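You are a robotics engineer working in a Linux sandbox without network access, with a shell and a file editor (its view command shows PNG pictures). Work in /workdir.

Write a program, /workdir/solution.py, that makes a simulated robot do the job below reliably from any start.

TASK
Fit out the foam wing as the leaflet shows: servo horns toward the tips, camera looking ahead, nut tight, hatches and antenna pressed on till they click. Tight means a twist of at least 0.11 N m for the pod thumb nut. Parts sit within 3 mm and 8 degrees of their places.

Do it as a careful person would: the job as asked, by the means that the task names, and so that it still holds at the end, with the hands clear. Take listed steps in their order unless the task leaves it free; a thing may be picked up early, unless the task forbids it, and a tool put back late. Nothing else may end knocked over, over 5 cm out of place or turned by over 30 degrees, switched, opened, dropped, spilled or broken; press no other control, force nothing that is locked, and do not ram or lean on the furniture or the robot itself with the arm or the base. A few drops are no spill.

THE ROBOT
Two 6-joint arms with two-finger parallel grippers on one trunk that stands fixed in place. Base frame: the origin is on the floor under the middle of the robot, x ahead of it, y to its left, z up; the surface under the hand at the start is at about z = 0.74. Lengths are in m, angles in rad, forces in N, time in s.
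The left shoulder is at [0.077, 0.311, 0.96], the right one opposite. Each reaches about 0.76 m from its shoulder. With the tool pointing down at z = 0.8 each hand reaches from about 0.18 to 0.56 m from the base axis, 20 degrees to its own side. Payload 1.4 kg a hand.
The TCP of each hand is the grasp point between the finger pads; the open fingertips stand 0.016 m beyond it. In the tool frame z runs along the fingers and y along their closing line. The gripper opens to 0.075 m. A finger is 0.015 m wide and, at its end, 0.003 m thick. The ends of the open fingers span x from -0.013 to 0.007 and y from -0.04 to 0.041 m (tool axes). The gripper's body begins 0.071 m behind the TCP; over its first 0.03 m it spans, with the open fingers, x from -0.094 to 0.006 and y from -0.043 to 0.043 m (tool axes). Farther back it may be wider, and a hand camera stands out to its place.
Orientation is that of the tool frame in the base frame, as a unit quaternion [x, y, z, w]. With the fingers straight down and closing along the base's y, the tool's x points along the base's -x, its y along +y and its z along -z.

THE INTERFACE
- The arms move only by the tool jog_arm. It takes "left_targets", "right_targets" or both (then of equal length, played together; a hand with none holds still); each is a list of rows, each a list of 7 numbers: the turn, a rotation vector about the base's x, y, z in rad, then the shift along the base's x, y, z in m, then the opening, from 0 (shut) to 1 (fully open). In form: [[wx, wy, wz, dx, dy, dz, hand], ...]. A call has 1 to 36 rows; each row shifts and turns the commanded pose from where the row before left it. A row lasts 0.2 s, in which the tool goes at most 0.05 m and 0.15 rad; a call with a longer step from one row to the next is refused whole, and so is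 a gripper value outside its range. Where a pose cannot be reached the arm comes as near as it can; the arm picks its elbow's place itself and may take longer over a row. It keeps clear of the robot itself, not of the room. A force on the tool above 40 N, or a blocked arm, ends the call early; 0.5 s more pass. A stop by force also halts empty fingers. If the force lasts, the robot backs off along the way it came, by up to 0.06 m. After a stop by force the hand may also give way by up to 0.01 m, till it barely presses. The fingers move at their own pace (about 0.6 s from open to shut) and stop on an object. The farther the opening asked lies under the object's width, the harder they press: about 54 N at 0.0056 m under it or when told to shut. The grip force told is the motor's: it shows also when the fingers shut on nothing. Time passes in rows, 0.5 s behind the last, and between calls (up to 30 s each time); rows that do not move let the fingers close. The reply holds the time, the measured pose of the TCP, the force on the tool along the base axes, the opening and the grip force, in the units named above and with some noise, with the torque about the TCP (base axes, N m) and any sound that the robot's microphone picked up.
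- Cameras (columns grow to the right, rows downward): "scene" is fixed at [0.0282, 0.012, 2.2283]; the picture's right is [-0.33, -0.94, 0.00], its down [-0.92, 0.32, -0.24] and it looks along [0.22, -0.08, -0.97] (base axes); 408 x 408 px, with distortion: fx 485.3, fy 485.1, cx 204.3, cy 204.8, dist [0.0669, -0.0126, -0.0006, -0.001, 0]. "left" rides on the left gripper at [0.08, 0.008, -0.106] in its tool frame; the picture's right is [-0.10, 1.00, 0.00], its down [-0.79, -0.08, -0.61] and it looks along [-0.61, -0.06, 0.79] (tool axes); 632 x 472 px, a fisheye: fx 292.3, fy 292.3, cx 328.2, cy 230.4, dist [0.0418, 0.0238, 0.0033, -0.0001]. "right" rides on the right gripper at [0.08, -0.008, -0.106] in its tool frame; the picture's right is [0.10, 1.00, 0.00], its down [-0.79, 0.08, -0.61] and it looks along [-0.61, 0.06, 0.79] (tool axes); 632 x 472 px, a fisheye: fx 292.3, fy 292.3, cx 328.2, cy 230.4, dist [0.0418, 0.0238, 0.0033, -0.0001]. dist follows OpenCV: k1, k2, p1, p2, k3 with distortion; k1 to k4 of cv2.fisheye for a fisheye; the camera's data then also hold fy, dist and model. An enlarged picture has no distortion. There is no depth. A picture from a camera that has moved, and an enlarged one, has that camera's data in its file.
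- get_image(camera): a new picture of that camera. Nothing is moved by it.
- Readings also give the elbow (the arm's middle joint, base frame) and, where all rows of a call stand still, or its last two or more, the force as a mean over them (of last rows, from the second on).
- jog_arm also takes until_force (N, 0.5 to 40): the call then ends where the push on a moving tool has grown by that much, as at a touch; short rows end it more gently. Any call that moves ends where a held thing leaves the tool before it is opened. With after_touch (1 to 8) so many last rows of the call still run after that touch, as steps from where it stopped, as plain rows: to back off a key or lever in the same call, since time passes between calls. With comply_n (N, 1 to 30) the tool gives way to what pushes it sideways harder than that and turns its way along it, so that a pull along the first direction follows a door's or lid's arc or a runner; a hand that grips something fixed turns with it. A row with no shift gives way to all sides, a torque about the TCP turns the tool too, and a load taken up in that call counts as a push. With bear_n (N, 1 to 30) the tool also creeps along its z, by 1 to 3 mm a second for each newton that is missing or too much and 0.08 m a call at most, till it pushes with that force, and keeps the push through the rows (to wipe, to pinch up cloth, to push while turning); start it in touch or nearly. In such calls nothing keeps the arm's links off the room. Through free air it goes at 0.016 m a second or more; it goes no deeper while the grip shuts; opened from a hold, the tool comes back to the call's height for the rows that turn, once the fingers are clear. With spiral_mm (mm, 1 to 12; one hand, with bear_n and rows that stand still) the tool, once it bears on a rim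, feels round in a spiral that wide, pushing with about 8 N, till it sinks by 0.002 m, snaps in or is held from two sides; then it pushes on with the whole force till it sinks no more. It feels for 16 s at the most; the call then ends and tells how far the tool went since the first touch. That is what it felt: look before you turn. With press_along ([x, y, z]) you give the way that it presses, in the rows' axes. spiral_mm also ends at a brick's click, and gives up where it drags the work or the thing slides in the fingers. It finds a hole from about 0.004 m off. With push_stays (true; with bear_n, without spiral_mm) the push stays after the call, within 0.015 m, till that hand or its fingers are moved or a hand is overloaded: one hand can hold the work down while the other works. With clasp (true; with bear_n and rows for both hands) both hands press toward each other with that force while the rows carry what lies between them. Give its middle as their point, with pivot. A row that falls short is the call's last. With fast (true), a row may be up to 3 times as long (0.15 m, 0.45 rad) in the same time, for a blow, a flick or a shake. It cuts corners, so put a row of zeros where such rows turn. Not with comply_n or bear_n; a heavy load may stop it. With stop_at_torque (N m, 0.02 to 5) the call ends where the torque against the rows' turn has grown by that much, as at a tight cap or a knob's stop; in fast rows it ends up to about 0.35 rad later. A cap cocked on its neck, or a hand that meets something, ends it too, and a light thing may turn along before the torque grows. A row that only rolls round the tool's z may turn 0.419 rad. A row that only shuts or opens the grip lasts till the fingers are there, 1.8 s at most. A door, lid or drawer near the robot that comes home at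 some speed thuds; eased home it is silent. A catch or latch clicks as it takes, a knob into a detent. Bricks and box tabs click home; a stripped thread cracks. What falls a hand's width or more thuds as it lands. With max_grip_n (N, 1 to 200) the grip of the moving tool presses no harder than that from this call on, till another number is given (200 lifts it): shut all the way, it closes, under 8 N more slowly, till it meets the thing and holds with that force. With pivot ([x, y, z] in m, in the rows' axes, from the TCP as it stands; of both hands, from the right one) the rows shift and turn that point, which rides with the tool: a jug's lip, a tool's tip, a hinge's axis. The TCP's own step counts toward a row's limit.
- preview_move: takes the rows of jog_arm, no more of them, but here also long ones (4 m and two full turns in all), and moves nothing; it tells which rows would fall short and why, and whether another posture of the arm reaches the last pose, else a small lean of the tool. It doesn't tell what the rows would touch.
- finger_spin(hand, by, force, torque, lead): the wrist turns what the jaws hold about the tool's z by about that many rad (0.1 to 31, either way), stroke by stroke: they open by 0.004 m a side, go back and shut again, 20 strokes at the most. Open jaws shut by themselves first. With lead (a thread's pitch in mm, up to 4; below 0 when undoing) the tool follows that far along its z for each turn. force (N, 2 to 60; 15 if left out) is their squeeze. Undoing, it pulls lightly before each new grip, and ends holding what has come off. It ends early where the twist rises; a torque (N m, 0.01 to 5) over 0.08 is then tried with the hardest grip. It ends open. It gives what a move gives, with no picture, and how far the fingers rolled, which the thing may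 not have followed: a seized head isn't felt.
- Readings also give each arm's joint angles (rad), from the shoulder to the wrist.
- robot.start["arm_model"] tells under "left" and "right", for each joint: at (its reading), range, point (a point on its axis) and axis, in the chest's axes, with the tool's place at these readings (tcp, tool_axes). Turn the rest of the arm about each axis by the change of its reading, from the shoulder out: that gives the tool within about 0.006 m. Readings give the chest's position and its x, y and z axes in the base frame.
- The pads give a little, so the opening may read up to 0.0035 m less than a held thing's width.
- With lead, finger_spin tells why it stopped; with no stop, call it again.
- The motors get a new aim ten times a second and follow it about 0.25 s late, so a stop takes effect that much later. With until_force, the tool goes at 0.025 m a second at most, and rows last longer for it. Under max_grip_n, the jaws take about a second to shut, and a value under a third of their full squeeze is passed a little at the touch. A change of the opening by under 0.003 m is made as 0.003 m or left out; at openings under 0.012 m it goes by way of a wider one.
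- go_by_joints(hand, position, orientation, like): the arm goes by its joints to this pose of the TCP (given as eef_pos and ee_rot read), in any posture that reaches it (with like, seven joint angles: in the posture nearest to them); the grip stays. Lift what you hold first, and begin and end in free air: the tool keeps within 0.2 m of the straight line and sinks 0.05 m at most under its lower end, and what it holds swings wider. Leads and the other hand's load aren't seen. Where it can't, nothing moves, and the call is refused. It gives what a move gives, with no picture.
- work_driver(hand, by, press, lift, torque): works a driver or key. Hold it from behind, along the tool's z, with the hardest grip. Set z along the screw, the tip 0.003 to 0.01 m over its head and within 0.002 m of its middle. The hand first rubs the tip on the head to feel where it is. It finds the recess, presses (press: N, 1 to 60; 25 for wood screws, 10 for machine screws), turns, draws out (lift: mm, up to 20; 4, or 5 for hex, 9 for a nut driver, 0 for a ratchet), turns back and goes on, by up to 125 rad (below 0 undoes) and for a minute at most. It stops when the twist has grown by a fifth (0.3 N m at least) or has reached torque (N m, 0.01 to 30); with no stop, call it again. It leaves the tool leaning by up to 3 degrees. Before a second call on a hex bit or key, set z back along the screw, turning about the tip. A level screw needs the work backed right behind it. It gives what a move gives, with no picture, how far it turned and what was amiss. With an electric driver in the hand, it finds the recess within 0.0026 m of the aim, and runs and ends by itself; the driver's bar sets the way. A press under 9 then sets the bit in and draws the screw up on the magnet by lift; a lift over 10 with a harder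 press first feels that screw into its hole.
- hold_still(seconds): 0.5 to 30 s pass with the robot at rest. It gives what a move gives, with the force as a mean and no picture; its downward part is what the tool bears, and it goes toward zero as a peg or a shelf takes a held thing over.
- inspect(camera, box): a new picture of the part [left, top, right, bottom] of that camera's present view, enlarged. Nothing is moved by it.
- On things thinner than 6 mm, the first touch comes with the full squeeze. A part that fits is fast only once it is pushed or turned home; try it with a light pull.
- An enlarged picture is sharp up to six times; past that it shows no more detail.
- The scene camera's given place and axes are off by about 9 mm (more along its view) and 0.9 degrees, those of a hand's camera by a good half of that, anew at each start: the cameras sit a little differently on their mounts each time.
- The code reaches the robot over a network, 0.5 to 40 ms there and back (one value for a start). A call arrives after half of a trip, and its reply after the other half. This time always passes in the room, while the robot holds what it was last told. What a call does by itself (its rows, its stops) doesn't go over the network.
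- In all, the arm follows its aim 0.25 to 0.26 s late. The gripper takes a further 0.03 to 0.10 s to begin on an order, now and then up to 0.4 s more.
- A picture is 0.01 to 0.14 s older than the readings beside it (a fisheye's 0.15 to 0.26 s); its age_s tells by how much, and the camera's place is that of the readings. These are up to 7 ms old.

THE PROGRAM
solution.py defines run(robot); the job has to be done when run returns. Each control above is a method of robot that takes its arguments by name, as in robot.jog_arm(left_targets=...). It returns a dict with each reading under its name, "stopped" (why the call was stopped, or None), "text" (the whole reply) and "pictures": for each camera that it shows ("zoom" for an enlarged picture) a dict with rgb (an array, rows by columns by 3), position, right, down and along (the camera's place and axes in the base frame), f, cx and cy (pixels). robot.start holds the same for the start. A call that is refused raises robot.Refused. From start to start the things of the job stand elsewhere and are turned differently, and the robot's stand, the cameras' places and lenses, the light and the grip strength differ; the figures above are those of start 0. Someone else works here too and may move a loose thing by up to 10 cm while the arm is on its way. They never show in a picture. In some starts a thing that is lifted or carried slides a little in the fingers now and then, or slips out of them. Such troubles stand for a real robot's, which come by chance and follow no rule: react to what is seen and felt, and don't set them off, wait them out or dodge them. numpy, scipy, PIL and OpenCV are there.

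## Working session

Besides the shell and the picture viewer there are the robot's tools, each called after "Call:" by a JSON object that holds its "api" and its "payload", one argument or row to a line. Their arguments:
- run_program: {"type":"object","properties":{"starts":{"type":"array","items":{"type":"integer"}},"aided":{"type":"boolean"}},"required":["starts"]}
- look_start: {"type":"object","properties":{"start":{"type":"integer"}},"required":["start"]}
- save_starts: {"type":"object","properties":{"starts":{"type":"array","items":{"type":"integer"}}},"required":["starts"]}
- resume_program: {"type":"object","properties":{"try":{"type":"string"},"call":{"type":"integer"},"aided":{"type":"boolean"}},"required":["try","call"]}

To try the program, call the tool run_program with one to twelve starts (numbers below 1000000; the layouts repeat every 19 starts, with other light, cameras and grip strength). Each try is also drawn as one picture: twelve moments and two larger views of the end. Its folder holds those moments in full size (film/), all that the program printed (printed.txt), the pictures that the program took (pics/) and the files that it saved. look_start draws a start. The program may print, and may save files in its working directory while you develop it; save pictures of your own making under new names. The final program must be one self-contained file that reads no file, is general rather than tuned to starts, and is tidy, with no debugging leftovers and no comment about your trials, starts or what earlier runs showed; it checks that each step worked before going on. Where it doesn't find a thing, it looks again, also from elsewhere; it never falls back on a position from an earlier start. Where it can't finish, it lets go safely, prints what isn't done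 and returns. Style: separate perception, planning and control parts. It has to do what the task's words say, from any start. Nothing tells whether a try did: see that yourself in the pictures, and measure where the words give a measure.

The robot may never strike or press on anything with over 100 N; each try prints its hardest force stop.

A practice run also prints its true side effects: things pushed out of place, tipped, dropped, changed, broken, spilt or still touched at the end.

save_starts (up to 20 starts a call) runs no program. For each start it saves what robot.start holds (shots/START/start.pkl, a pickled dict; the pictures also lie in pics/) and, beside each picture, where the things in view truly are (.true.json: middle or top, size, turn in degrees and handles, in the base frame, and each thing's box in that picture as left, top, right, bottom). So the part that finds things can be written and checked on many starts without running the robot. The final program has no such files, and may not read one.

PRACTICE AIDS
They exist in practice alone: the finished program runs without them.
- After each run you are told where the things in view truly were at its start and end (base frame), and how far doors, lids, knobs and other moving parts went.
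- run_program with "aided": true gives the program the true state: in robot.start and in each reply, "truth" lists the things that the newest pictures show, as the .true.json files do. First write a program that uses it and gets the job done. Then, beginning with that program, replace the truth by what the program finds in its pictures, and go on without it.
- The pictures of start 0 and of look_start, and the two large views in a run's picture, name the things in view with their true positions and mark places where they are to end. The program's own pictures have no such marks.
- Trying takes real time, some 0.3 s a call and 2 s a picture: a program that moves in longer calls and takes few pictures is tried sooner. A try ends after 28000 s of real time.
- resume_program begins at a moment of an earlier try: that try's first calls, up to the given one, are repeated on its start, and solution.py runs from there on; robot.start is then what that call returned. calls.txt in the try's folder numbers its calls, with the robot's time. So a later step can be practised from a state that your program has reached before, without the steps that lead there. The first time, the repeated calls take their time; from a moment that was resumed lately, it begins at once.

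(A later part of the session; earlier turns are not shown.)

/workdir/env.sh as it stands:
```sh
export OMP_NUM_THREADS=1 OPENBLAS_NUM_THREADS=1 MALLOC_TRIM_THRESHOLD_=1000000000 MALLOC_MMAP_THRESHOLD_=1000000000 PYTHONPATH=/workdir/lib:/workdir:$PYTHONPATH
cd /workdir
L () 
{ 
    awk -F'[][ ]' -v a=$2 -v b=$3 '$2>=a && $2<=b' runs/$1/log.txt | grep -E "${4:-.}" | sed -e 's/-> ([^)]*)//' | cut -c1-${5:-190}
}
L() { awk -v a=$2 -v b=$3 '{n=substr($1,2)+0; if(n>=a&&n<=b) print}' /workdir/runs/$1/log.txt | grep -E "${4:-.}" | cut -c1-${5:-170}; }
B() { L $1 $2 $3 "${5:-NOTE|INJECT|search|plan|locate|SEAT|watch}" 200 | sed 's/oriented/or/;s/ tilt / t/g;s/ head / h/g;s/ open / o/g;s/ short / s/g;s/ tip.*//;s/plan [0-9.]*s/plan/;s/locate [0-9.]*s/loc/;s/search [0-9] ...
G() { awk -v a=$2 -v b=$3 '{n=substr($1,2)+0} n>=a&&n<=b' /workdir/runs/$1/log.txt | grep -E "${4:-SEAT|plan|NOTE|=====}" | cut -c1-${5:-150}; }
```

View /workdir/v/a.png

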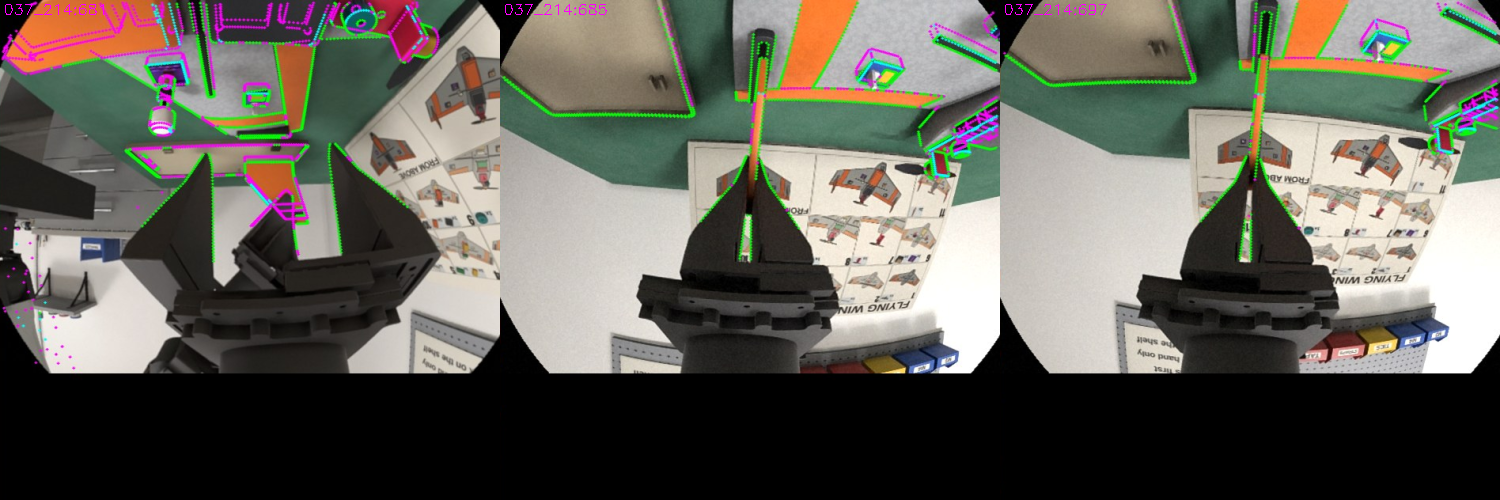

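```bash
cd /workdir; source env.sh; wc -l src/*.py
```

```text
   102 src/a_base.py
   160 src/b_shapes.py
   373 src/c_catalogue.py
   206 src/d_fit.py
   299 src/e_search.py
   141 src/f_calibration.py
   440 src/g_scene.py
   175 src/h_arm.py
   646 src/i_plan.py
   186 src/j_arm.py
   737 src/k_job.py
  3465 total
```

```bash
cd /workdir; cat src/k_job.py
```

```text
# ======================================================================================
# Control: the job
# ======================================================================================


SNAP_FORCES = (27, 31, 34)      # N
TIGHT = 0.15                    # N m
PITCH = 0.7                     # of the nut's thread
NEARLY_DOWN, SEATED = 1.0, 2.2  # the nut's height under which it is turned slowly, and under which a stop is its seat
UPRIGHT = 10 * DEG
LIGHT_TOUCH = 2.5               # N


def focus_on(kind, frame, border=12):
    return apply(frame, kind.shape.middle), kind.shape.extent + border


class Job:
    def __init__(self, rig):
        self.rig, self.arms, self.scene, self.planner = rig, rig.arms, rig.scene, rig.planner
        self.done = []      # the seats on which the work is over

    # ---- finding things

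    def survey(self):
        """Calibrates both hands and finds the wing, the leaflet, the trays and the parts."""
        self.arms["right"].park()
        for arm in self.arms.values():
            arm.other.park()
            self.calibrate(arm)
            self.survey_tray(arm)

    def calibrate(self, arm):
        scene, calibration, hand = self.scene, self.rig.calibration, arm.hand
        for y, swing in ((60, 10), (20, 10), (160, -10), (160, 35)):
            arm.travel(shift(290, SIDE[hand] * y, 960) @ turn(Z, -SIDE[hand] * swing * DEG) @ DOWNWARD)
            shots = arm.shoot((apply(arm.tool, (-10, 0, 0)), 55))
            calibration.mounts[hand], support = fit_mount([Picture(shot) for shot in shots], scene.nominal_mounts[hand], round(arm.width))
            view = scene.observe(hand, shots, arm.width, [])
            if support > 0.5 and (scene.wing_seen or scene.find_anew(view, "wing")):
                scene.balance[hand] = foam_balance(view, scene.wing)
                scene.look_for_leaflet(view)
                return
        raise Trouble(f"the {hand} camera does not find the wing")

    def survey_tray(self, arm):
        scene, name, used = self.scene, TRAYS[arm.hand].name, []
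        centre = apply(scene.wing, (0, SIDE[arm.hand] * 340, 0))
        for _ in range(3):
            view = arm.look_at(centre, 310, [(centre + 75 * way * X, 110) for way in (-1, 1)], used)
            if view is None:
                raise Trouble(f"there is no place to look at the {name} from")
            used.append(unit(centre - view.camera[:3, 3]))
            scene.look_for_leaflet(view)
            if name in self.rig.calibration.known or scene.find_anew(view, name, SIDE[arm.hand]):
                centre = self.rig.calibration.place(name)[:3, 3]
                parts = [part for part in scene.parts if part.kind.tray == arm.hand]
                scene.search(view, parts, centre)
                if all(part.score > LIKELY for part in parts):
                    break
        if name not in self.rig.calibration.known:
            raise Trouble(f"the {name} is not to be found")
        scene.presume(scene.parts)

    def look_around(self, point, distance, radius, used, ways=DOWN):
        """A new view of a point, by the hand that has it best in reach."""
        arm = min(self.arms.values(), key=lambda arm: np.linalg.norm(point - self.rig.calibration.kinematics[arm.hand].base))
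        arm.other.park()
        view = arm.look_at(point, distance, [(point, radius)], used, ways)
        if view is None:
            raise Trouble("there is no place to look from")
        used.append(unit(point - view.camera[:3, 3]))
        return view

    def find(self, part, seat):
        """Looks for the part for a seat: near where it was last, then over its tray, then over the whole table."""
        if part.missed > 1:
            raise Trouble(f"the {part.name} is gone")
        scene, tray = self.scene, self.rig.calibration.place(TRAYS[part.kind.tray].name)[:3, 3]
        places = [(np.r_[part.lost_at[:2], TABLE], 230)] * 2 if part.lost_at is not None else []
        places += [(tray, 290)] * 2 + [(apply(scene.wing, (x, y, 0)), 300) for x in (-40, 130) for y in (130, -130, 380, -380)]
        used = []
        for number, (point, distance) in enumerate(places):
            used = used if number and np.allclose(point, places[number - 1][0]) else []
            view = self.look_around(point, distance, 0.45 * distance, used)
            if point is tray:
                scene.find_anew(view, TRAYS[part.kind.tray].name, SIDE[part.kind.tray])
            scene.search(view, [part], point)
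            if part.lost_at is not None and scene.fell_into(view, part, seat) or part.lies and self.confirm(part, used):
                return
        if part.name != "spar" or part.lost_at is None or math.dist(part.lost_at[:2], (scene.wing @ seat.frame)[:2, 3]) > 40:
            part.missed += 1
            raise Trouble(f"the {part.name} is not to be found")
        part.bearer, part.frame, part.seat, part.score = "wing", seat.frame, seat, LIKELY     # only its slot can hide it

    def confirm(self, part, used):
        """Tells whether a part that has been spotted is really there, if need be by a closer look."""
        point, radius = focus_on(part.kind, self.scene.where(part))
        if part.score < SURE and not self.scene.locate(self.look_around(point, 180, radius, list(used)), part):
            self.scene.lose(part, part.lost_at)
        return part.lies

    def find_lettering(self, part):
        """Looks at a part from other sides until it is known which way up it lies."""
        used = [-Z]
        for _ in range(4):
            if not part.oriented:
                point, radius = focus_on(part.kind, self.scene.where(part))
                self.scene.locate(self.look_around(point, 170, radius, used), part)
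        part.obscure, part.oriented = not part.oriented and part.lost_at is not None, True

    def find_wing(self):
        used = []
        for _ in range(3):
            view = self.look_around(self.scene.wing[:3, 3], 340, 150, used)
            if self.scene.wing_seen or self.scene.find_anew(view, "wing"):
                return
        raise Trouble("the wing is not to be found")

    # ---- taking a part

    def candidates(self, seat):
        return [part for part in self.scene.parts if part.name == seat.kind and part.seat not in self.done]

    def choose(self, seat):
        """The part for a seat and its next carry."""
        parts = self.candidates(seat)
        plans = []
        for part in sorted((part for part in parts if part.lies), key=lambda part: part.seat is None):
            if all(carry.cost > 2 for carry, _ in plans):
                plans.append((self.planner.plan(part, seat), part))
        carry, part = min(plans, key=lambda pair: pair[0].cost)
        return part, carry

    def nudge(self, part):
        """Draws a part that cannot be taken where it lies to a better place, under the shut fingertips."""
        scene, before = self.scene, self.scene.where(part)
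        plan = None if part.seat else self.planner.nudge(part)
        if plan is None:
            scene.lose(part, before[:3, 3])
            raise Trouble(f"there is no way to take the {part.name}")
        arm, (tool, way) = self.arms[plan[0]], plan[1:]
        arm.other.park()
        arm.opening = 0
        arm.travel(shift(0, 0, 35) @ tool)
        if scene.locate(arm.look(focus_on(part.kind, before, 20)), part) and gap(scene.where(part), before)[0] < 12:
            self.touch_down(arm, scene.where(part) @ inv(before) @ tool)
            arm.move(shift(0, 0, -9) @ arm.tool, stride=5)
            arm.move(shift(*way - 8 * Z) @ arm.tool, stride=8)
            arm.rise(50)
        arm.set_opening(FULL_OPENING)
        scene.lose(part, before[:3, 3] + way)

    def approach(self, part, hold):
        """Looks at a part from close by.  Gives the hold as it is to be, or None if it needs a new plan."""
        arm, scene = self.arms[hold.hand], self.scene
        view = self.look_from_over(arm, part, hold)
        if not scene.finds(view, part):
            point, radius = focus_on(part.kind, hold.frame)
            if scene.finds(self.look_around(point, 190, radius, [unit(point - view.camera[:3, 3])]), part):
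                view = self.look_from_over(arm, part, hold)
            else:
                scene.lose(part, hold.frame[:3, 3])
                scene.search(view, [part], part.lost_at)
                if not part.lies:
                    return None
                scene.read_marks(view, part)
        if part.name == "fin":
            scene.right(part)
        scene.review(view, part)
        if not (part.oriented or part.obscure):
            self.find_lettering(part)
            return None
        return self.planner.still_fits(part, hold)

    def look_from_over(self, arm, part, hold):
        arm.other.park()
        arm.opening = hold.opening + (8 * (hold.frame[2, 2] > 0.9) if part.name == "fin" else 16 * (part.seat is SEATS[0]))
        arm.travel(shift(*35 * way_out(hold.tool)) @ hold.tool @ shift(0, 0, -20))
        return arm.look(focus_on(part.kind, hold.frame, 20))

    def reach_around(self, arm, tool, name, way=None):
        """Brings the open fingers around a thing, from above unless they are to come another way."""
        for height, stride in ((16, 20), (6, 6), (0, 4)):
            if np.linalg.norm(arm.force) < BLOCKED:
                arm.move(shift(*height * (way_out(tool) if way is None else way)) @ tool, stride=stride)
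        arm.settle(tool, 1.2)
        if gap(arm.tool, tool)[0] > (4 if arm.force[2] > LIGHT_TOUCH else 6):
            raise Trouble(f"the fingers did not get around the {name}")

    def grasp(self, part, hold, way=None):
        arm = self.arms[hold.hand]
        self.reach_around(arm, hold.tool, part.name, way)
        arm.set_opening(0)
        if not -4 < arm.width - hold.width < 2:
            part.score = 0.0
            raise Trouble(f"the fingers did not close on the {part.name}")
        planned = inv(hold.symmetry @ hold.grasp)
        part.frame = part.gripped = slipped(planned, slip_between(planned, inv(arm.tool) @ hold.frame))
        part.bearer, part.seat, part.score, arm.grip_width = hold.hand, None, 0.75, hold.width
        part.clicked, part.in_doubt, part.blank = False, False, []

    def take(self, part, hold):
        arm, seat = self.arms[hold.hand], part.seat
        self.grasp(part, hold)
        part.taken_from = None if seat or part.name == "fin" or part.obscure else hold.frame
        if seat:
            self.draw_out(arm, part, seat, hold)
        arm.rise(45)

    def hand_over(self, part, seat):
        """Has the other hand take a held part over in the air; gives the seat that it can then be put in."""
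        giver, taker = self.arms[part.bearer], self.arms[part.bearer].other
        self.look_at_load(giver, part)
        carry = self.planner.take_over(part.kind, part.frame, giver.grip_width, self.planner.ends_for(part, taker.hand, seat))
        if not carry.take:
            raise Trouble(f"the {part.name} cannot be handed over")
        with self.trying(carry.take):
            giver.travel(carry.take.frame @ inv(part.frame))
            self.look_at_load(giver, part)
            hold = replace(carry.take, frame=giver.tool @ part.frame)
            taker.opening = hold.opening
            taker.travel(hold.tool @ STAND_OFF)
            try:
                hold.frame = self.scene.watch_load(taker.look(focus_on(part.kind, hold.frame, 20)), part, giver.tool, 3)
                if hold.frame is None:
                    raise Trouble(f"the {part.name} does not show in the other hand")
                self.grasp(part, hold, -hold.tool[:3, 2])
            finally:
                free = taker if part.bearer == giver.hand else giver
                free.set_opening(free.width + 10)
                free.move(free.tool @ STAND_OFF, stride=10)
                free.park()
        return carry.seat

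    def draw_out(self, arm, part, seat, hold):
        """Lifts a part out of its seat, or leaves it there if the wing comes along."""
        tool, calibration = arm.tool, self.rig.calibration
        before, height = (calibration.state.copy(), calibration.covariance.copy()), (inv(self.scene.wing) @ tool)[2, 3]
        arm.rise(seat.rim + 14)
        self.look_at_load(arm, part)
        if not self.scene.wing_seen or (inv(self.scene.wing) @ arm.tool)[2, 3] - height < 0.4 * (arm.tool - tool)[2, 3]:
            calibration.state, calibration.covariance = before
            calibration.loosen("wing", 6, 3)
            arm.move(shift(0, 0, 2) @ tool, stride=5)
            self.let_go(arm, part, hold)
            part.bearer, part.frame, part.seat = "wing", seat.frame @ nearest_symmetry(part.kind, seat.frame, part.frame), seat
            raise Trouble(f"the {part.name} sticks in the wing")

    # ---- leaving a part

    def look_at_load(self, arm, part):
        return arm.look(focus_on(part.kind, arm.tool @ part.frame))

    def let_go(self, arm, part, hold):
        self.scene.lay(part, hold.frame @ hold.symmetry)
        arm.set_opening(self.planner.widest(part, hold))
        if arm.width > arm.opening + 1.5:       # the fingertips have caught on something wider
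            arm.set_opening(arm.width + 6)
        arm.rise(45, way_out(arm.tool))

    def set_down(self, part, frame=None):
        """Sets a held part down on the table, in the given pose if it can be."""
        arm = self.arms[part.bearer]
        arm.other.park()
        hold = None if frame is None else self.planner.leaving(part, arm.grip_width, frame, self.planner.obstacles())[1]
        for _ in range(3):
            hold = hold or self.planner.put_aside(part, arm.grip_width)
            if hold is None:
                raise Trouble(f"there is no way to set the {part.name} down")
            arm.travel(shift(0, 0, 30) @ hold.tool)
            self.look_at_load(arm, part)
            if part.in_doubt:
                self.watch_from_side(arm, part)
            if hold := self.planner.leaving(part, arm.grip_width, hold.frame, self.planner.obstacles())[1]:
                arm.move(shift(0, 0, 10) @ hold.tool, stride=10)
                arm.move(shift(0, 0, 2) @ hold.tool, stride=4)
                arm.move(shift(0, 0, max(-1.5, (arm.tool - hold.tool)[2, 3] - 4.5)) @ hold.tool, stride=2)
                self.let_go(arm, part, hold)
                return
        raise Trouble(f"the {part.name} keeps slipping")

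    def hold_for(self, part, seat):
        arm = self.arms[part.bearer]
        _, hold = self.planner.leaving(part, arm.grip_width, self.scene.wing @ seat.frame, self.planner.obstacles(), seat)
        if hold is None:
            raise Trouble(f"the {part.name} cannot be put in as it is held")
        return hold

    def misfit(self, arm, part, seat):
        return misfit(part.kind, seat, inv(self.scene.wing) @ arm.tool @ part.frame)

    def steer(self, arm, part, seat, aim, lean=(0, 0, 0), rows=2):
        """Moves a held part toward a point (x, y, z) off its seat, leaning by a rotation vector."""
< truncated lines 295-421 >
...         self.let_go(arm, part, hold)
                part.bearer, part.frame, part.seat = "wing", seat.frame @ hold.symmetry, seat
                return
            self.draw_out(arm, part, seat, hold)
        raise Trouble(f"the {part.name} does not go in")

    def watch_from_side(self, arm, part):
        """Has the other hand's camera measure how a part is held."""
        tool, used = arm.tool, []
        point, radius = focus_on(part.kind, tool @ part.frame)
        across = tool[:3, 1] * np.sign(tool[:3, 1] @ (point - self.rig.calibration.kinematics[arm.other.hand].base))
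        for _ in range(2):
            view = arm.other.look_at(point, 280, [(point, radius)], used, [unit(across - 0.6 * Z)])
            if view is None or self.scene.wing_seen and self.scene.watch_load(view, part, arm.tool) is not None:
                break
            used.append(unit(point - view.camera[:3, 3]))
        arm.other.park()

    # ---- making sure of a part in its seat

    def examine(self, part, aslant=False):
        """Measures how a part lies in its seat: from where a hand is, or else aslant, which tells heights better."""
        scene = self.scene
        point, radius = focus_on(part.kind, scene.where(part))
        arm = min(self.arms.values(), key=lambda arm: np.linalg.norm(arm.tool[:3, 3] - point))
        if np.linalg.norm(arm.tool[:3, 3] - point) < 130 and not aslant and not part.kind.thin:
            view = arm.look((point, radius))
            if scene.wing_seen and scene.check_seat(view, part):
                return
        if not any(scene.check_seat(view, part) for view in self.views_aslant(part)):
            scene.lose(part, point)
            raise Trouble(f"the {part.name} is not in its place")

    def views_aslant(self, part, aside=0):
        """Slanting views, one after another, of a part in its seat; of a thin part, views across it."""
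        scene, used = self.scene, []
        point, radius = focus_on(part.kind, scene.where(part) @ shift(0, aside, 0))
        sides = slot_axes(part.seat)[1:] if part.kind.thin else np.eye(2)
        ways = [unit(scene.wing[:3, :2] @ side - 1.1 * Z) for side in np.vstack([sides, -sides])]
        for _ in range(3):
            view = self.look_around(point, 200, radius, used, ways)
            if scene.wing_seen or scene.find_anew(view, "wing"):
                yield view

    def reach_for(self, part, point):
        """Brings the shut fingertips of a hand to a point on or beside a part in its seat; gives that arm."""
        hand, tool = self.planner.touch(apply(self.scene.where(part), point))
        if hand is None:
            raise Trouble(f"there is no way to touch the {part.name}")
        arm = self.arms[hand]
        arm.other.park()
        arm.opening = 0
        arm.travel(shift(0, 0, 25) @ tool)
        before = self.scene.wing
        arm.look(focus_on(part.kind, self.scene.where(part)))
        self.touch_down(arm, self.scene.wing @ inv(before) @ tool)
        return arm

    def press(self, part, force):
        """Presses on a part in its seat, where it stands out the most."""
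        arm = self.reach_for(part, part.kind.knobs[standing_out(part, part.kind.knobs).argmax()])
        part.clicked |= arm.press_down(force)
        self.rig.calibration.loosen("wing", 1.5, 0.4)
        arm.rise(45)
        arm.set_opening(45)

    def touch_down(self, arm, tool):
        for height in (8, 3, -1):
            arm.move(shift(0, 0, height) @ tool, stride=5)

    def raised_ends(self, part):
        """The sides (1 for the left, -1 for the right) on which the spar stands out of its slot."""
        part.frame, ends = part.seat.frame, {}
        for aside, sides in ((0, {1, -1}), (75, {1}), (-75, {-1})):
            views = self.views_aslant(part, aside)
            while not sides <= ends.keys() and (view := next(views, None)):
                ends = self.scene.raised_ends(view, part.seat) | ends
        return [side for side, raised in ends.items() if raised]

    def sink_spar(self, part, seat):
        """Checks the spar, and pushes an end that rests on the foam along, for it to drop; tells whether it is home."""
        ends = self.raised_ends(part)
        if len(ends) == 1:
            arm = self.reach_for(part, (0, ends[0] * (part.kind.shape.high[1] + 32), 16))
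            arm.move(shift(*-32 * ends[0] * self.scene.wing[:3, 1]) @ arm.tool, stride=4)
            self.rig.calibration.loosen("wing", 3, 1)
            arm.rise(45)
        elif ends and part.score:       # it is first felt for on the deck beside the slot, and then searched for
            part.frame, part.askew, part.score = shift(0, 0, seat.rim) @ seat.frame, True, 0.0
        elif ends:
            self.scene.lose(part, self.scene.where(part)[:3, 3])
        return not ends

    def secure(self, part, seat):
        """Checks a part that has been let go, and presses it if need be; tells whether it is home."""
        for attempt in range(3):
            self.examine(part)
            if not (sits_well(part) or part.clicked or part.kind.thin):
                self.examine(part, aslant=True)
            if part.clicked or sits_well(part) and not seat.clicks:
                return True
            if attempt == 2 or np.linalg.norm(misfit(part.kind, seat, part.frame)[:2]) > 2.5:
                break
            self.press(part, SNAP_FORCES[attempt + 1] if seat.clicks else 5)
        part.askew = not sits_well(part)
        return not part.askew

    # ---- the nut

    def steady_wing(self, arm, stroke):
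        """Brings a hand's fingers around a fin's socket, clear of the other hand's stroke."""
        kinematics = self.rig.calibration.kinematics[arm.other.hand]
        middle = stroke[len(stroke) // 4:len(stroke) - len(stroke) // 4:4]
        hold = self.planner.steadying(arm.hand, sum((arm_obstacles(kinematics, other, NUT_OPENING) for other in middle), []))
        if hold is None:
            raise Trouble("there is no way to hold the wing")
        with self.trying(hold):
            arm.opening = hold.opening
            arm.travel(shift(0, 0, 35) @ hold.tool)
            arm.look()
            self.reach_around(arm, self.scene.wing @ hold.grasp, "wing")

    def nut_height(self, arm, part):
        self.rig.calibration.loosen("wing", 2, 1)
        view = arm.look(focus_on(part.kind, self.scene.where(part), 16))
        if not (self.scene.wing_seen and self.scene.check_seat(view, part)):
            raise Trouble("the nut does not show on the stud")
        return misfit(part.kind, part.seat, part.frame)[2]

    def tighten(self, part, seat):
        """Runs the nut down the stud until it is tight, while the other hand holds the wing.  The nut's
        height is measured between bouts of strokes, with the foam let go."""
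        self.examine(part)
        height = misfit(part.kind, seat, part.frame)[2]
        hand = max(HANDS, key=lambda hand: min(len(self.planner.stroke(hand, height)), 32) - (hand == "left"))
        arm = self.arms[hand]
        arm.other.park()
        arm.opening = NUT_OPENING
        stroke = self.planner.stroke(hand, height)
        arm.travel(shift(0, 0, 20) @ stroke[len(stroke) // 2])
        self.steady_wing(arm.other, stroke)
        arm.move(*shift(0, 0, 10) @ self.planner.stroke(hand, height, arm.other.as_obstacles())[:len(stroke) // 2][::-1])
        heights, stops = [self.nut_height(arm, part)], 0
        while len(heights) < 10 and not (stops == 2 and heights[-1] < SEATED):
            arm.other.set_opening(0)
            if arm.other.width < 6:
                raise Trouble("the fingers did not close on the wing")
            stalled = len(heights) > 1 and heights[-2] - heights[-1] < 0.2 and heights[-1] > SEATED
            near = heights[-1] < NEARLY_DOWN or stops and heights[-1] < SEATED
            stops = self.run_down(arm, part, heights[-1], near, stalled)
            arm.other.set_opening(SOCKET_OPENING)
            heights.append(self.nut_height(arm, part))
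        arm.rise(45)
        arm.other.rise(45)
        return stops == 2 and heights[-1] < SEATED

    def run_down(self, arm, part, height, near, stalled):
        """A bout of strokes on the nut, slow ones if it is nearly down; tells how many in a row were
        stopped by its twist."""
        stops = 0
        for number in range(7):
            stroke = self.planner.stroke(arm.hand, height, arm.other.as_obstacles())
            arm.move(stroke[0], stride=4)
            arm.set_opening(0)
            if abs(arm.width - part.kind.shape.high[0] * 2) > 3.5:
                raise Trouble("the fingers did not close on the nut")
            stroke = arm.rolls(1)[:8 if stops else len(stroke)]
            if near:
                stopped = arm.move(*stroke, swing=0.05, stop_at_torque=TIGHT)
            else:
                stopped = arm.move(*stroke, stop_at_torque=2 * TIGHT, **{"bear_n": 3} if stalled else {"swing": 0.25, "fast": True})
            stops = stops + 1 if "torque" in (stopped or "") else 0
            height -= PITCH * len(stroke) * ROLL_STEP / (2 * np.pi)
            arm.set_opening(NUT_OPENING)
            arm.move(*shift(0, 0, 8) @ arm.rolls(-1), swing=0.35, stride=8, fast=True)
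            if stops == 2 or stalled and number or not near and (stops or height < NEARLY_DOWN):
                break
        return stops

    # ---- bringing things within reach

    def slide(self, name, goal):
        """Slides the wing or a tray to a pose, if a hand can."""
        if goal is None or not (hold := self.planner.sliding(name, goal)):
            return
        arm, calibration = self.arms[hold.hand], self.rig.calibration
        arm.other.park()
        arm.opening = FULL_OPENING if name == "wing" else hold.opening + 4
        arm.travel(shift(0, 0, 45) @ hold.tool)
        self.look_over(arm, name)
        self.reach_around(arm, calibration.place(name) @ hold.grasp, name)
        opening = arm.opening
        arm.set_opening(0)
        held = inv(arm.tool) @ calibration.place(name)
        arm.move(goal @ inv(held), stride=10, swing=0.04)
        calibration.put(name, arm.tool @ held)
        arm.set_opening(opening)
        arm.rise(45)
        self.look_over(arm, name)

    def look_over(self, arm, name):
        view = arm.look()
        if name == "wing" and not (self.scene.wing_seen or self.scene.find_anew(view, "wing")):
            self.find_wing()
            raise Trouble("the wing is not where it was thought to be")

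    def arrange(self):
        for tray in TRAYS.values():
            self.slide(tray.name, self.planner.tray_goal(tray.name))

    # ---- the order of work

    @contextlib.contextmanager
    def trying(self, hold):
        """Has the planner shun a hold if it leads to trouble."""
        try:
            yield
        except Slip:
            raise
        except Trouble:
            self.planner.shunned.append(hold)
            raise

    def carry(self, seat):
        """Takes the part for a seat one carry further."""
        part, carry = self.choose(seat)
        part.askew = False
        if not carry.take:
            return self.nudge(part)
        with self.trying(carry.take):
            if not (hold := self.approach(part, carry.take)):
                return None
            self.take(part, hold)
        if part.obscure:
            part.obscure, part.oriented, part.lost_at = False, False, None
            return self.set_down(part)
        if not carry.leave:
            with self.trying(carry.take):
                return self.insert(part, self.hand_over(part, seat))
        with self.trying(carry.leave):
            return self.insert(part, carry.seat) if carry.seat else self.set_down(part, carry.leave.frame)

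    def advance(self, seat):
        """Takes the work on a seat one step further; tells whether the seat is finished."""
        for part in self.candidates(seat):
            if not part.lies and not (part.missed and any(other.lies for other in self.candidates(seat))):
                self.find(part, seat)
        part = self.scene.occupant(seat)
        if part is None or part.askew:
            self.slide("wing", self.planner.wing_goal())
            self.carry(seat)
            part = self.scene.occupant(seat)
        if part is None or part.askew:
            return False
        return bool({"nut": self.tighten, "spar": self.sink_spar}.get(part.name, self.secure)(part, seat))

    def recover(self):
        """Frees both hands and lifts them clear."""
        for arm in self.arms.values():
            if not self.scene.load(arm.hand) and arm.opening < arm.width - 1.5:
                arm.set_opening(arm.width + 8)
        for arm in self.arms.values():
            if self.planner.hemmed_in(arm.hand, arm.tool, arm.width):
                arm.rise(50)
        for hand in HANDS:
            if (part := self.scene.load(hand)) and (socket := self.planner.socket_for(part, self.arms[hand].grip_width)):
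                with self.trying(self.hold_for(part, socket)):
                    self.insert(part, socket)
            elif part:
                self.set_down(part)

    def abandon_loads(self):
        """Lowers whatever is still held until it touches, and lets it go."""
        for arm in self.arms.values():
            if part := self.scene.load(arm.hand):
                self.scene.lose(part, arm.tool[:3, 3])
                arm.move(shift(0, 0, TABLE - arm.tool[2, 3]) @ arm.tool, stride=8, until_force=6)
                arm.set_opening(arm.width + 10)
                arm.rise(60)

    def withdraw(self):
        for arm in sorted(self.arms.values(), key=lambda arm: arm.route(self.planner.parking(arm.hand)) is None):
            arm.park()

    def persist(self, step, tries):
        """Takes a step again and again until it is through; it gives False while there is more to do."""
        for _ in range(tries):
            try:
                self.recover()
                if step() is not False:
                    return True
            except (Trouble, ArithmeticError, ValueError, LookupError, TypeError) as trouble:
                print(f"A step went wrong: {trouble}")
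        return False

    def fit(self, seat):
        """Works on a seat; tells whether it is finished."""
        finished = self.persist(lambda: self.advance(seat), 24)
        self.done.append(seat)
        self.planner.shunned.clear()
        return finished


def run(robot):
    job, undone = Job(Rig(robot)), list(SEATS)
    if job.persist(job.survey, 3):
        job.persist(job.arrange, 1)
        for seat in SEATS:
            if job.fit(seat):
                undone.remove(seat)
            elif job.scene.occupant(seat) is None:
                break
    if not job.persist(job.withdraw, 3):
        with contextlib.suppress(Trouble):
            job.abandon_loads()
            job.withdraw()
    print("Not done: " + ", ".join(seat.name for seat in undone) if undone else "The wing is fitted out.")
```

```bash
cd /workdir; cat src/j_arm.py
```

```text
# ======================================================================================
# Control: the arms and their cameras
# ======================================================================================


BLOCKED = 10.0      # N


class Trouble(Exception):
    """A step did not work as planned."""


class Slip(Trouble):
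    """A part has left the fingers."""


class Rig:
    """The robot, with what is known of it and of the scene."""

    def __init__(self, robot):
        self.robot, self.reply, self.clicks = robot, robot.start, 0
        chest = np.array(robot.start["chest position"])
        kinematics = {hand: Kinematics(robot.start["arm_model"][hand], chest) for hand in HANDS}
        mounts = {hand: inv(tool_pose(robot.start, hand)) @ camera_pose(robot.start["pictures"][hand]) for hand in HANDS}
        self.calibration = Calibration(kinematics, dict(mounts), ["wing"] + [tray.name for tray in TRAYS.values()])
        self.scene = Scene(self.calibration, mounts)
        self.planner = Planner(self.scene)
        self.arms = {hand: Arm(self, hand, Picture(robot.start["pictures"][hand])) for hand in HANDS}

    def call(self, control, **arguments):
        try:
            reply = getattr(self.robot, control)(**arguments)
        except self.robot.Refused as refusal:
            raise Trouble(f"{control} was refused: {refusal}") from refusal
        if "left_eef_pos" in reply:
            self.reply = reply
        self.clicks += any("heard" in line and ("click" in line or "snap" in line) for line in reply["text"].splitlines())
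        return reply


class Arm:
    """One arm.  Poses are true ones; the calibration turns them into what the motors read."""
    ROW_SHIFT, ROW_TURN, MOST_ROWS = 45.0, 0.14, 36

    def __init__(self, rig, hand, lens):
        self.rig, self.hand, self.lens = rig, hand, lens
        self.opening = FULL_OPENING     # as last asked for
        self.grip_width = 0.0           # of what the fingers hold

    @property
    def other(self):
        return next(arm for arm in self.rig.arms.values() if arm is not self)

    @property
    def read(self):
        return tool_pose(self.rig.reply, self.hand)

    @property
    def tool(self):
        return self.rig.calibration.tool(self.hand, self.read)

    @property
    def width(self):
        return 1000 * self.rig.reply[f"{self.hand}_gripper_width"]

    @property
    def force(self):
        return np.array(self.rig.reply[f"{self.hand}_contact_force"])

    def as_obstacles(self):
        part = self.rig.scene.load(self.hand)
        load = [(part.kind.shape, self.tool @ part.frame)] if part else []
        return arm_obstacles(self.rig.calibration.kinematics[self.hand], self.tool, self.width) + load

    def jog(self, steps, **options):
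        """Sends steps (shift, rotation vector) as rows; tells why they were stopped, if they were."""
        rows = [[*map(float, step[3:]), *(float(value) / 1000 for value in step[:3]), self.opening / FULL_OPENING] for step in steps]
        for first in range(0, len(rows), self.MOST_ROWS):
            reply = self.rig.call("jog_arm", **{f"{self.hand}_targets": rows[first:first + self.MOST_ROWS]}, **options)
            self.mind_load()
            if reply["stopped"]:
                return reply["stopped"]
        return None

    def mind_load(self):
        part = self.rig.scene.load(self.hand)
        if part and self.width < max(0.4 * self.grip_width, self.grip_width - 12):
            self.rig.scene.lose(part, self.tool[:3, 3])
            raise Slip(f"the {part.name} slipped out of the fingers")

    def steps_through(self, tools, stride, swing):
        """Even steps from where the arm is through a list of poses."""
        reads = np.array([self.read, *self.rig.calibration.reading(self.hand, np.array(tools))])
        turns = Rotation.from_matrix(reads[:, :3, :3])
        effort = np.maximum(np.linalg.norm(np.diff(reads[:, :3, 3], axis=0), axis=1) / stride,
                            (turns[1:] * turns[:-1].inv()).magnitude() / swing)
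        along = np.r_[0, np.cumsum(effort + 1e-6)]
        marks = np.linspace(0, along[-1], math.ceil(along[-1]) + 1)
        places, turns = np.c_[[np.interp(marks, along, column) for column in reads[:, :3, 3].T]].T, Slerp(along, turns)(marks)
        return np.c_[np.diff(places, axis=0), (turns[1:] * turns[:-1].inv()).as_rotvec()]

    def move(self, *tools, stride=ROW_SHIFT, swing=ROW_TURN, **options):
        return self.jog(self.steps_through(tools, stride, swing), **options)

    def settle(self, tool, tolerance):
        """Corrects the arm's place until the fingertips are within a tolerance of where they should be."""
        for _ in range(3):
            distance, angle = gap(self.tool @ shift(0, 0, TIP), tool @ shift(0, 0, TIP))
            if distance < tolerance and angle < 0.02 * tolerance or np.linalg.norm(self.force) > BLOCKED:
                break
            self.move(tool)

    def route(self, goal):
        return self.rig.planner.route(self.hand, self.tool, goal, max(self.width, self.opening), self.other.as_obstacles())

    def travel(self, goal):
        """Goes to a pose by a route that is clear of everything."""
        if max(gap(self.tool, goal) * np.array([1, 100])) < 4:
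            return
        route = self.route(goal)
        if route is None:
            raise Trouble(f"there is no free way for the {self.hand} arm")
        stopped = self.move(*route)
        if stopped or max(gap(self.tool, goal) * np.array([1, 100])) > 25:
            raise Trouble(f"the {self.hand} arm did not arrive: {stopped or 'it fell short'}")

    def park(self):
        if gap(self.tool, goal := self.rig.planner.parking(self.hand))[0] > 20:
            self.travel(goal)

    def set_opening(self, opening, **options):
        self.opening = float(np.clip(opening, 0, FULL_OPENING))
        self.jog([np.zeros(6)], **options)

    def press_down(self, force):
        """Presses straight down until the force is reached; tells whether something clicked."""
        clicks = self.rig.clicks
        self.jog([np.r_[0, 0, -5, 0, 0, 0]] * math.ceil(force * 0.6 + 2), until_force=force)
        self.rig.calibration.shake(self.hand)
        return self.rig.clicks > clicks

    def feel_in(self, force):
        """Feels a held part onto its post and presses it; tells whether something clicked."""
        clicks = self.rig.clicks
        self.jog([np.zeros(6)] * 8, bear_n=force, spiral_mm=3)
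        self.press_down(2)
        return self.rig.clicks > clicks

    def rolls(self, way, tool=None):
        return self.rig.planner.rolls(self.hand, self.tool if tool is None else tool, way, self.width, self.other.as_obstacles())

    def shoot(self, *focuses):
        """A picture, and an enlarged one of each (point, radius)."""
        time.sleep(0.35)        # pictures are older than the readings
        shots = [self.rig.call("get_image", camera=self.hand)["pictures"][self.hand]]
        back = inv(self.rig.calibration.camera(self.hand, self.read))
        for point, radius in focuses:
            local = apply(back, point)
            if self.lens.holds(local):
                half = int(np.clip(radius / self.lens.pixel_size(local), 53, 200))
                centre = np.clip(self.lens.project(local), half, self.lens.size - half).astype(int)
                box = [*(centre - half).tolist(), *(centre + half).tolist()]
                shots.insert(0, self.rig.call("inspect", camera=self.hand, box=box)["pictures"]["zoom"])
        return shots

    def look(self, *focuses):
        return self.rig.scene.observe(self.hand, self.shoot(*focuses), self.width, self.other.as_obstacles())

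    def look_at(self, point, distance, focuses, used=(), ways=DOWN):
        """Goes to where the camera sees a point well and looks; gives None if there is no such place."""
        others = self.other.as_obstacles()
        self.opening = self.opening if self.rig.scene.load(self.hand) else FULL_OPENING
        choices = [self.rig.planner.viewpoint(self.hand, point, distance * farther, others, used, ways) + (farther,)
                   for farther in (1, 1.25, 1.6, 2)]
        for _, tool, _ in sorted(choices, key=lambda choice: choice[0] + 2.5 * choice[2]):
            if tool is not None and self.route(tool) is not None:
                self.travel(tool)
                return self.look(*focuses)
        return None

    def rise(self, height, way=Z):
        goal = shift(*height * way) @ self.tool
        for _ in range(3):
            self.move(goal, stride=15)
            if (goal - self.tool)[:3, 3] @ way < 12:
                break
```

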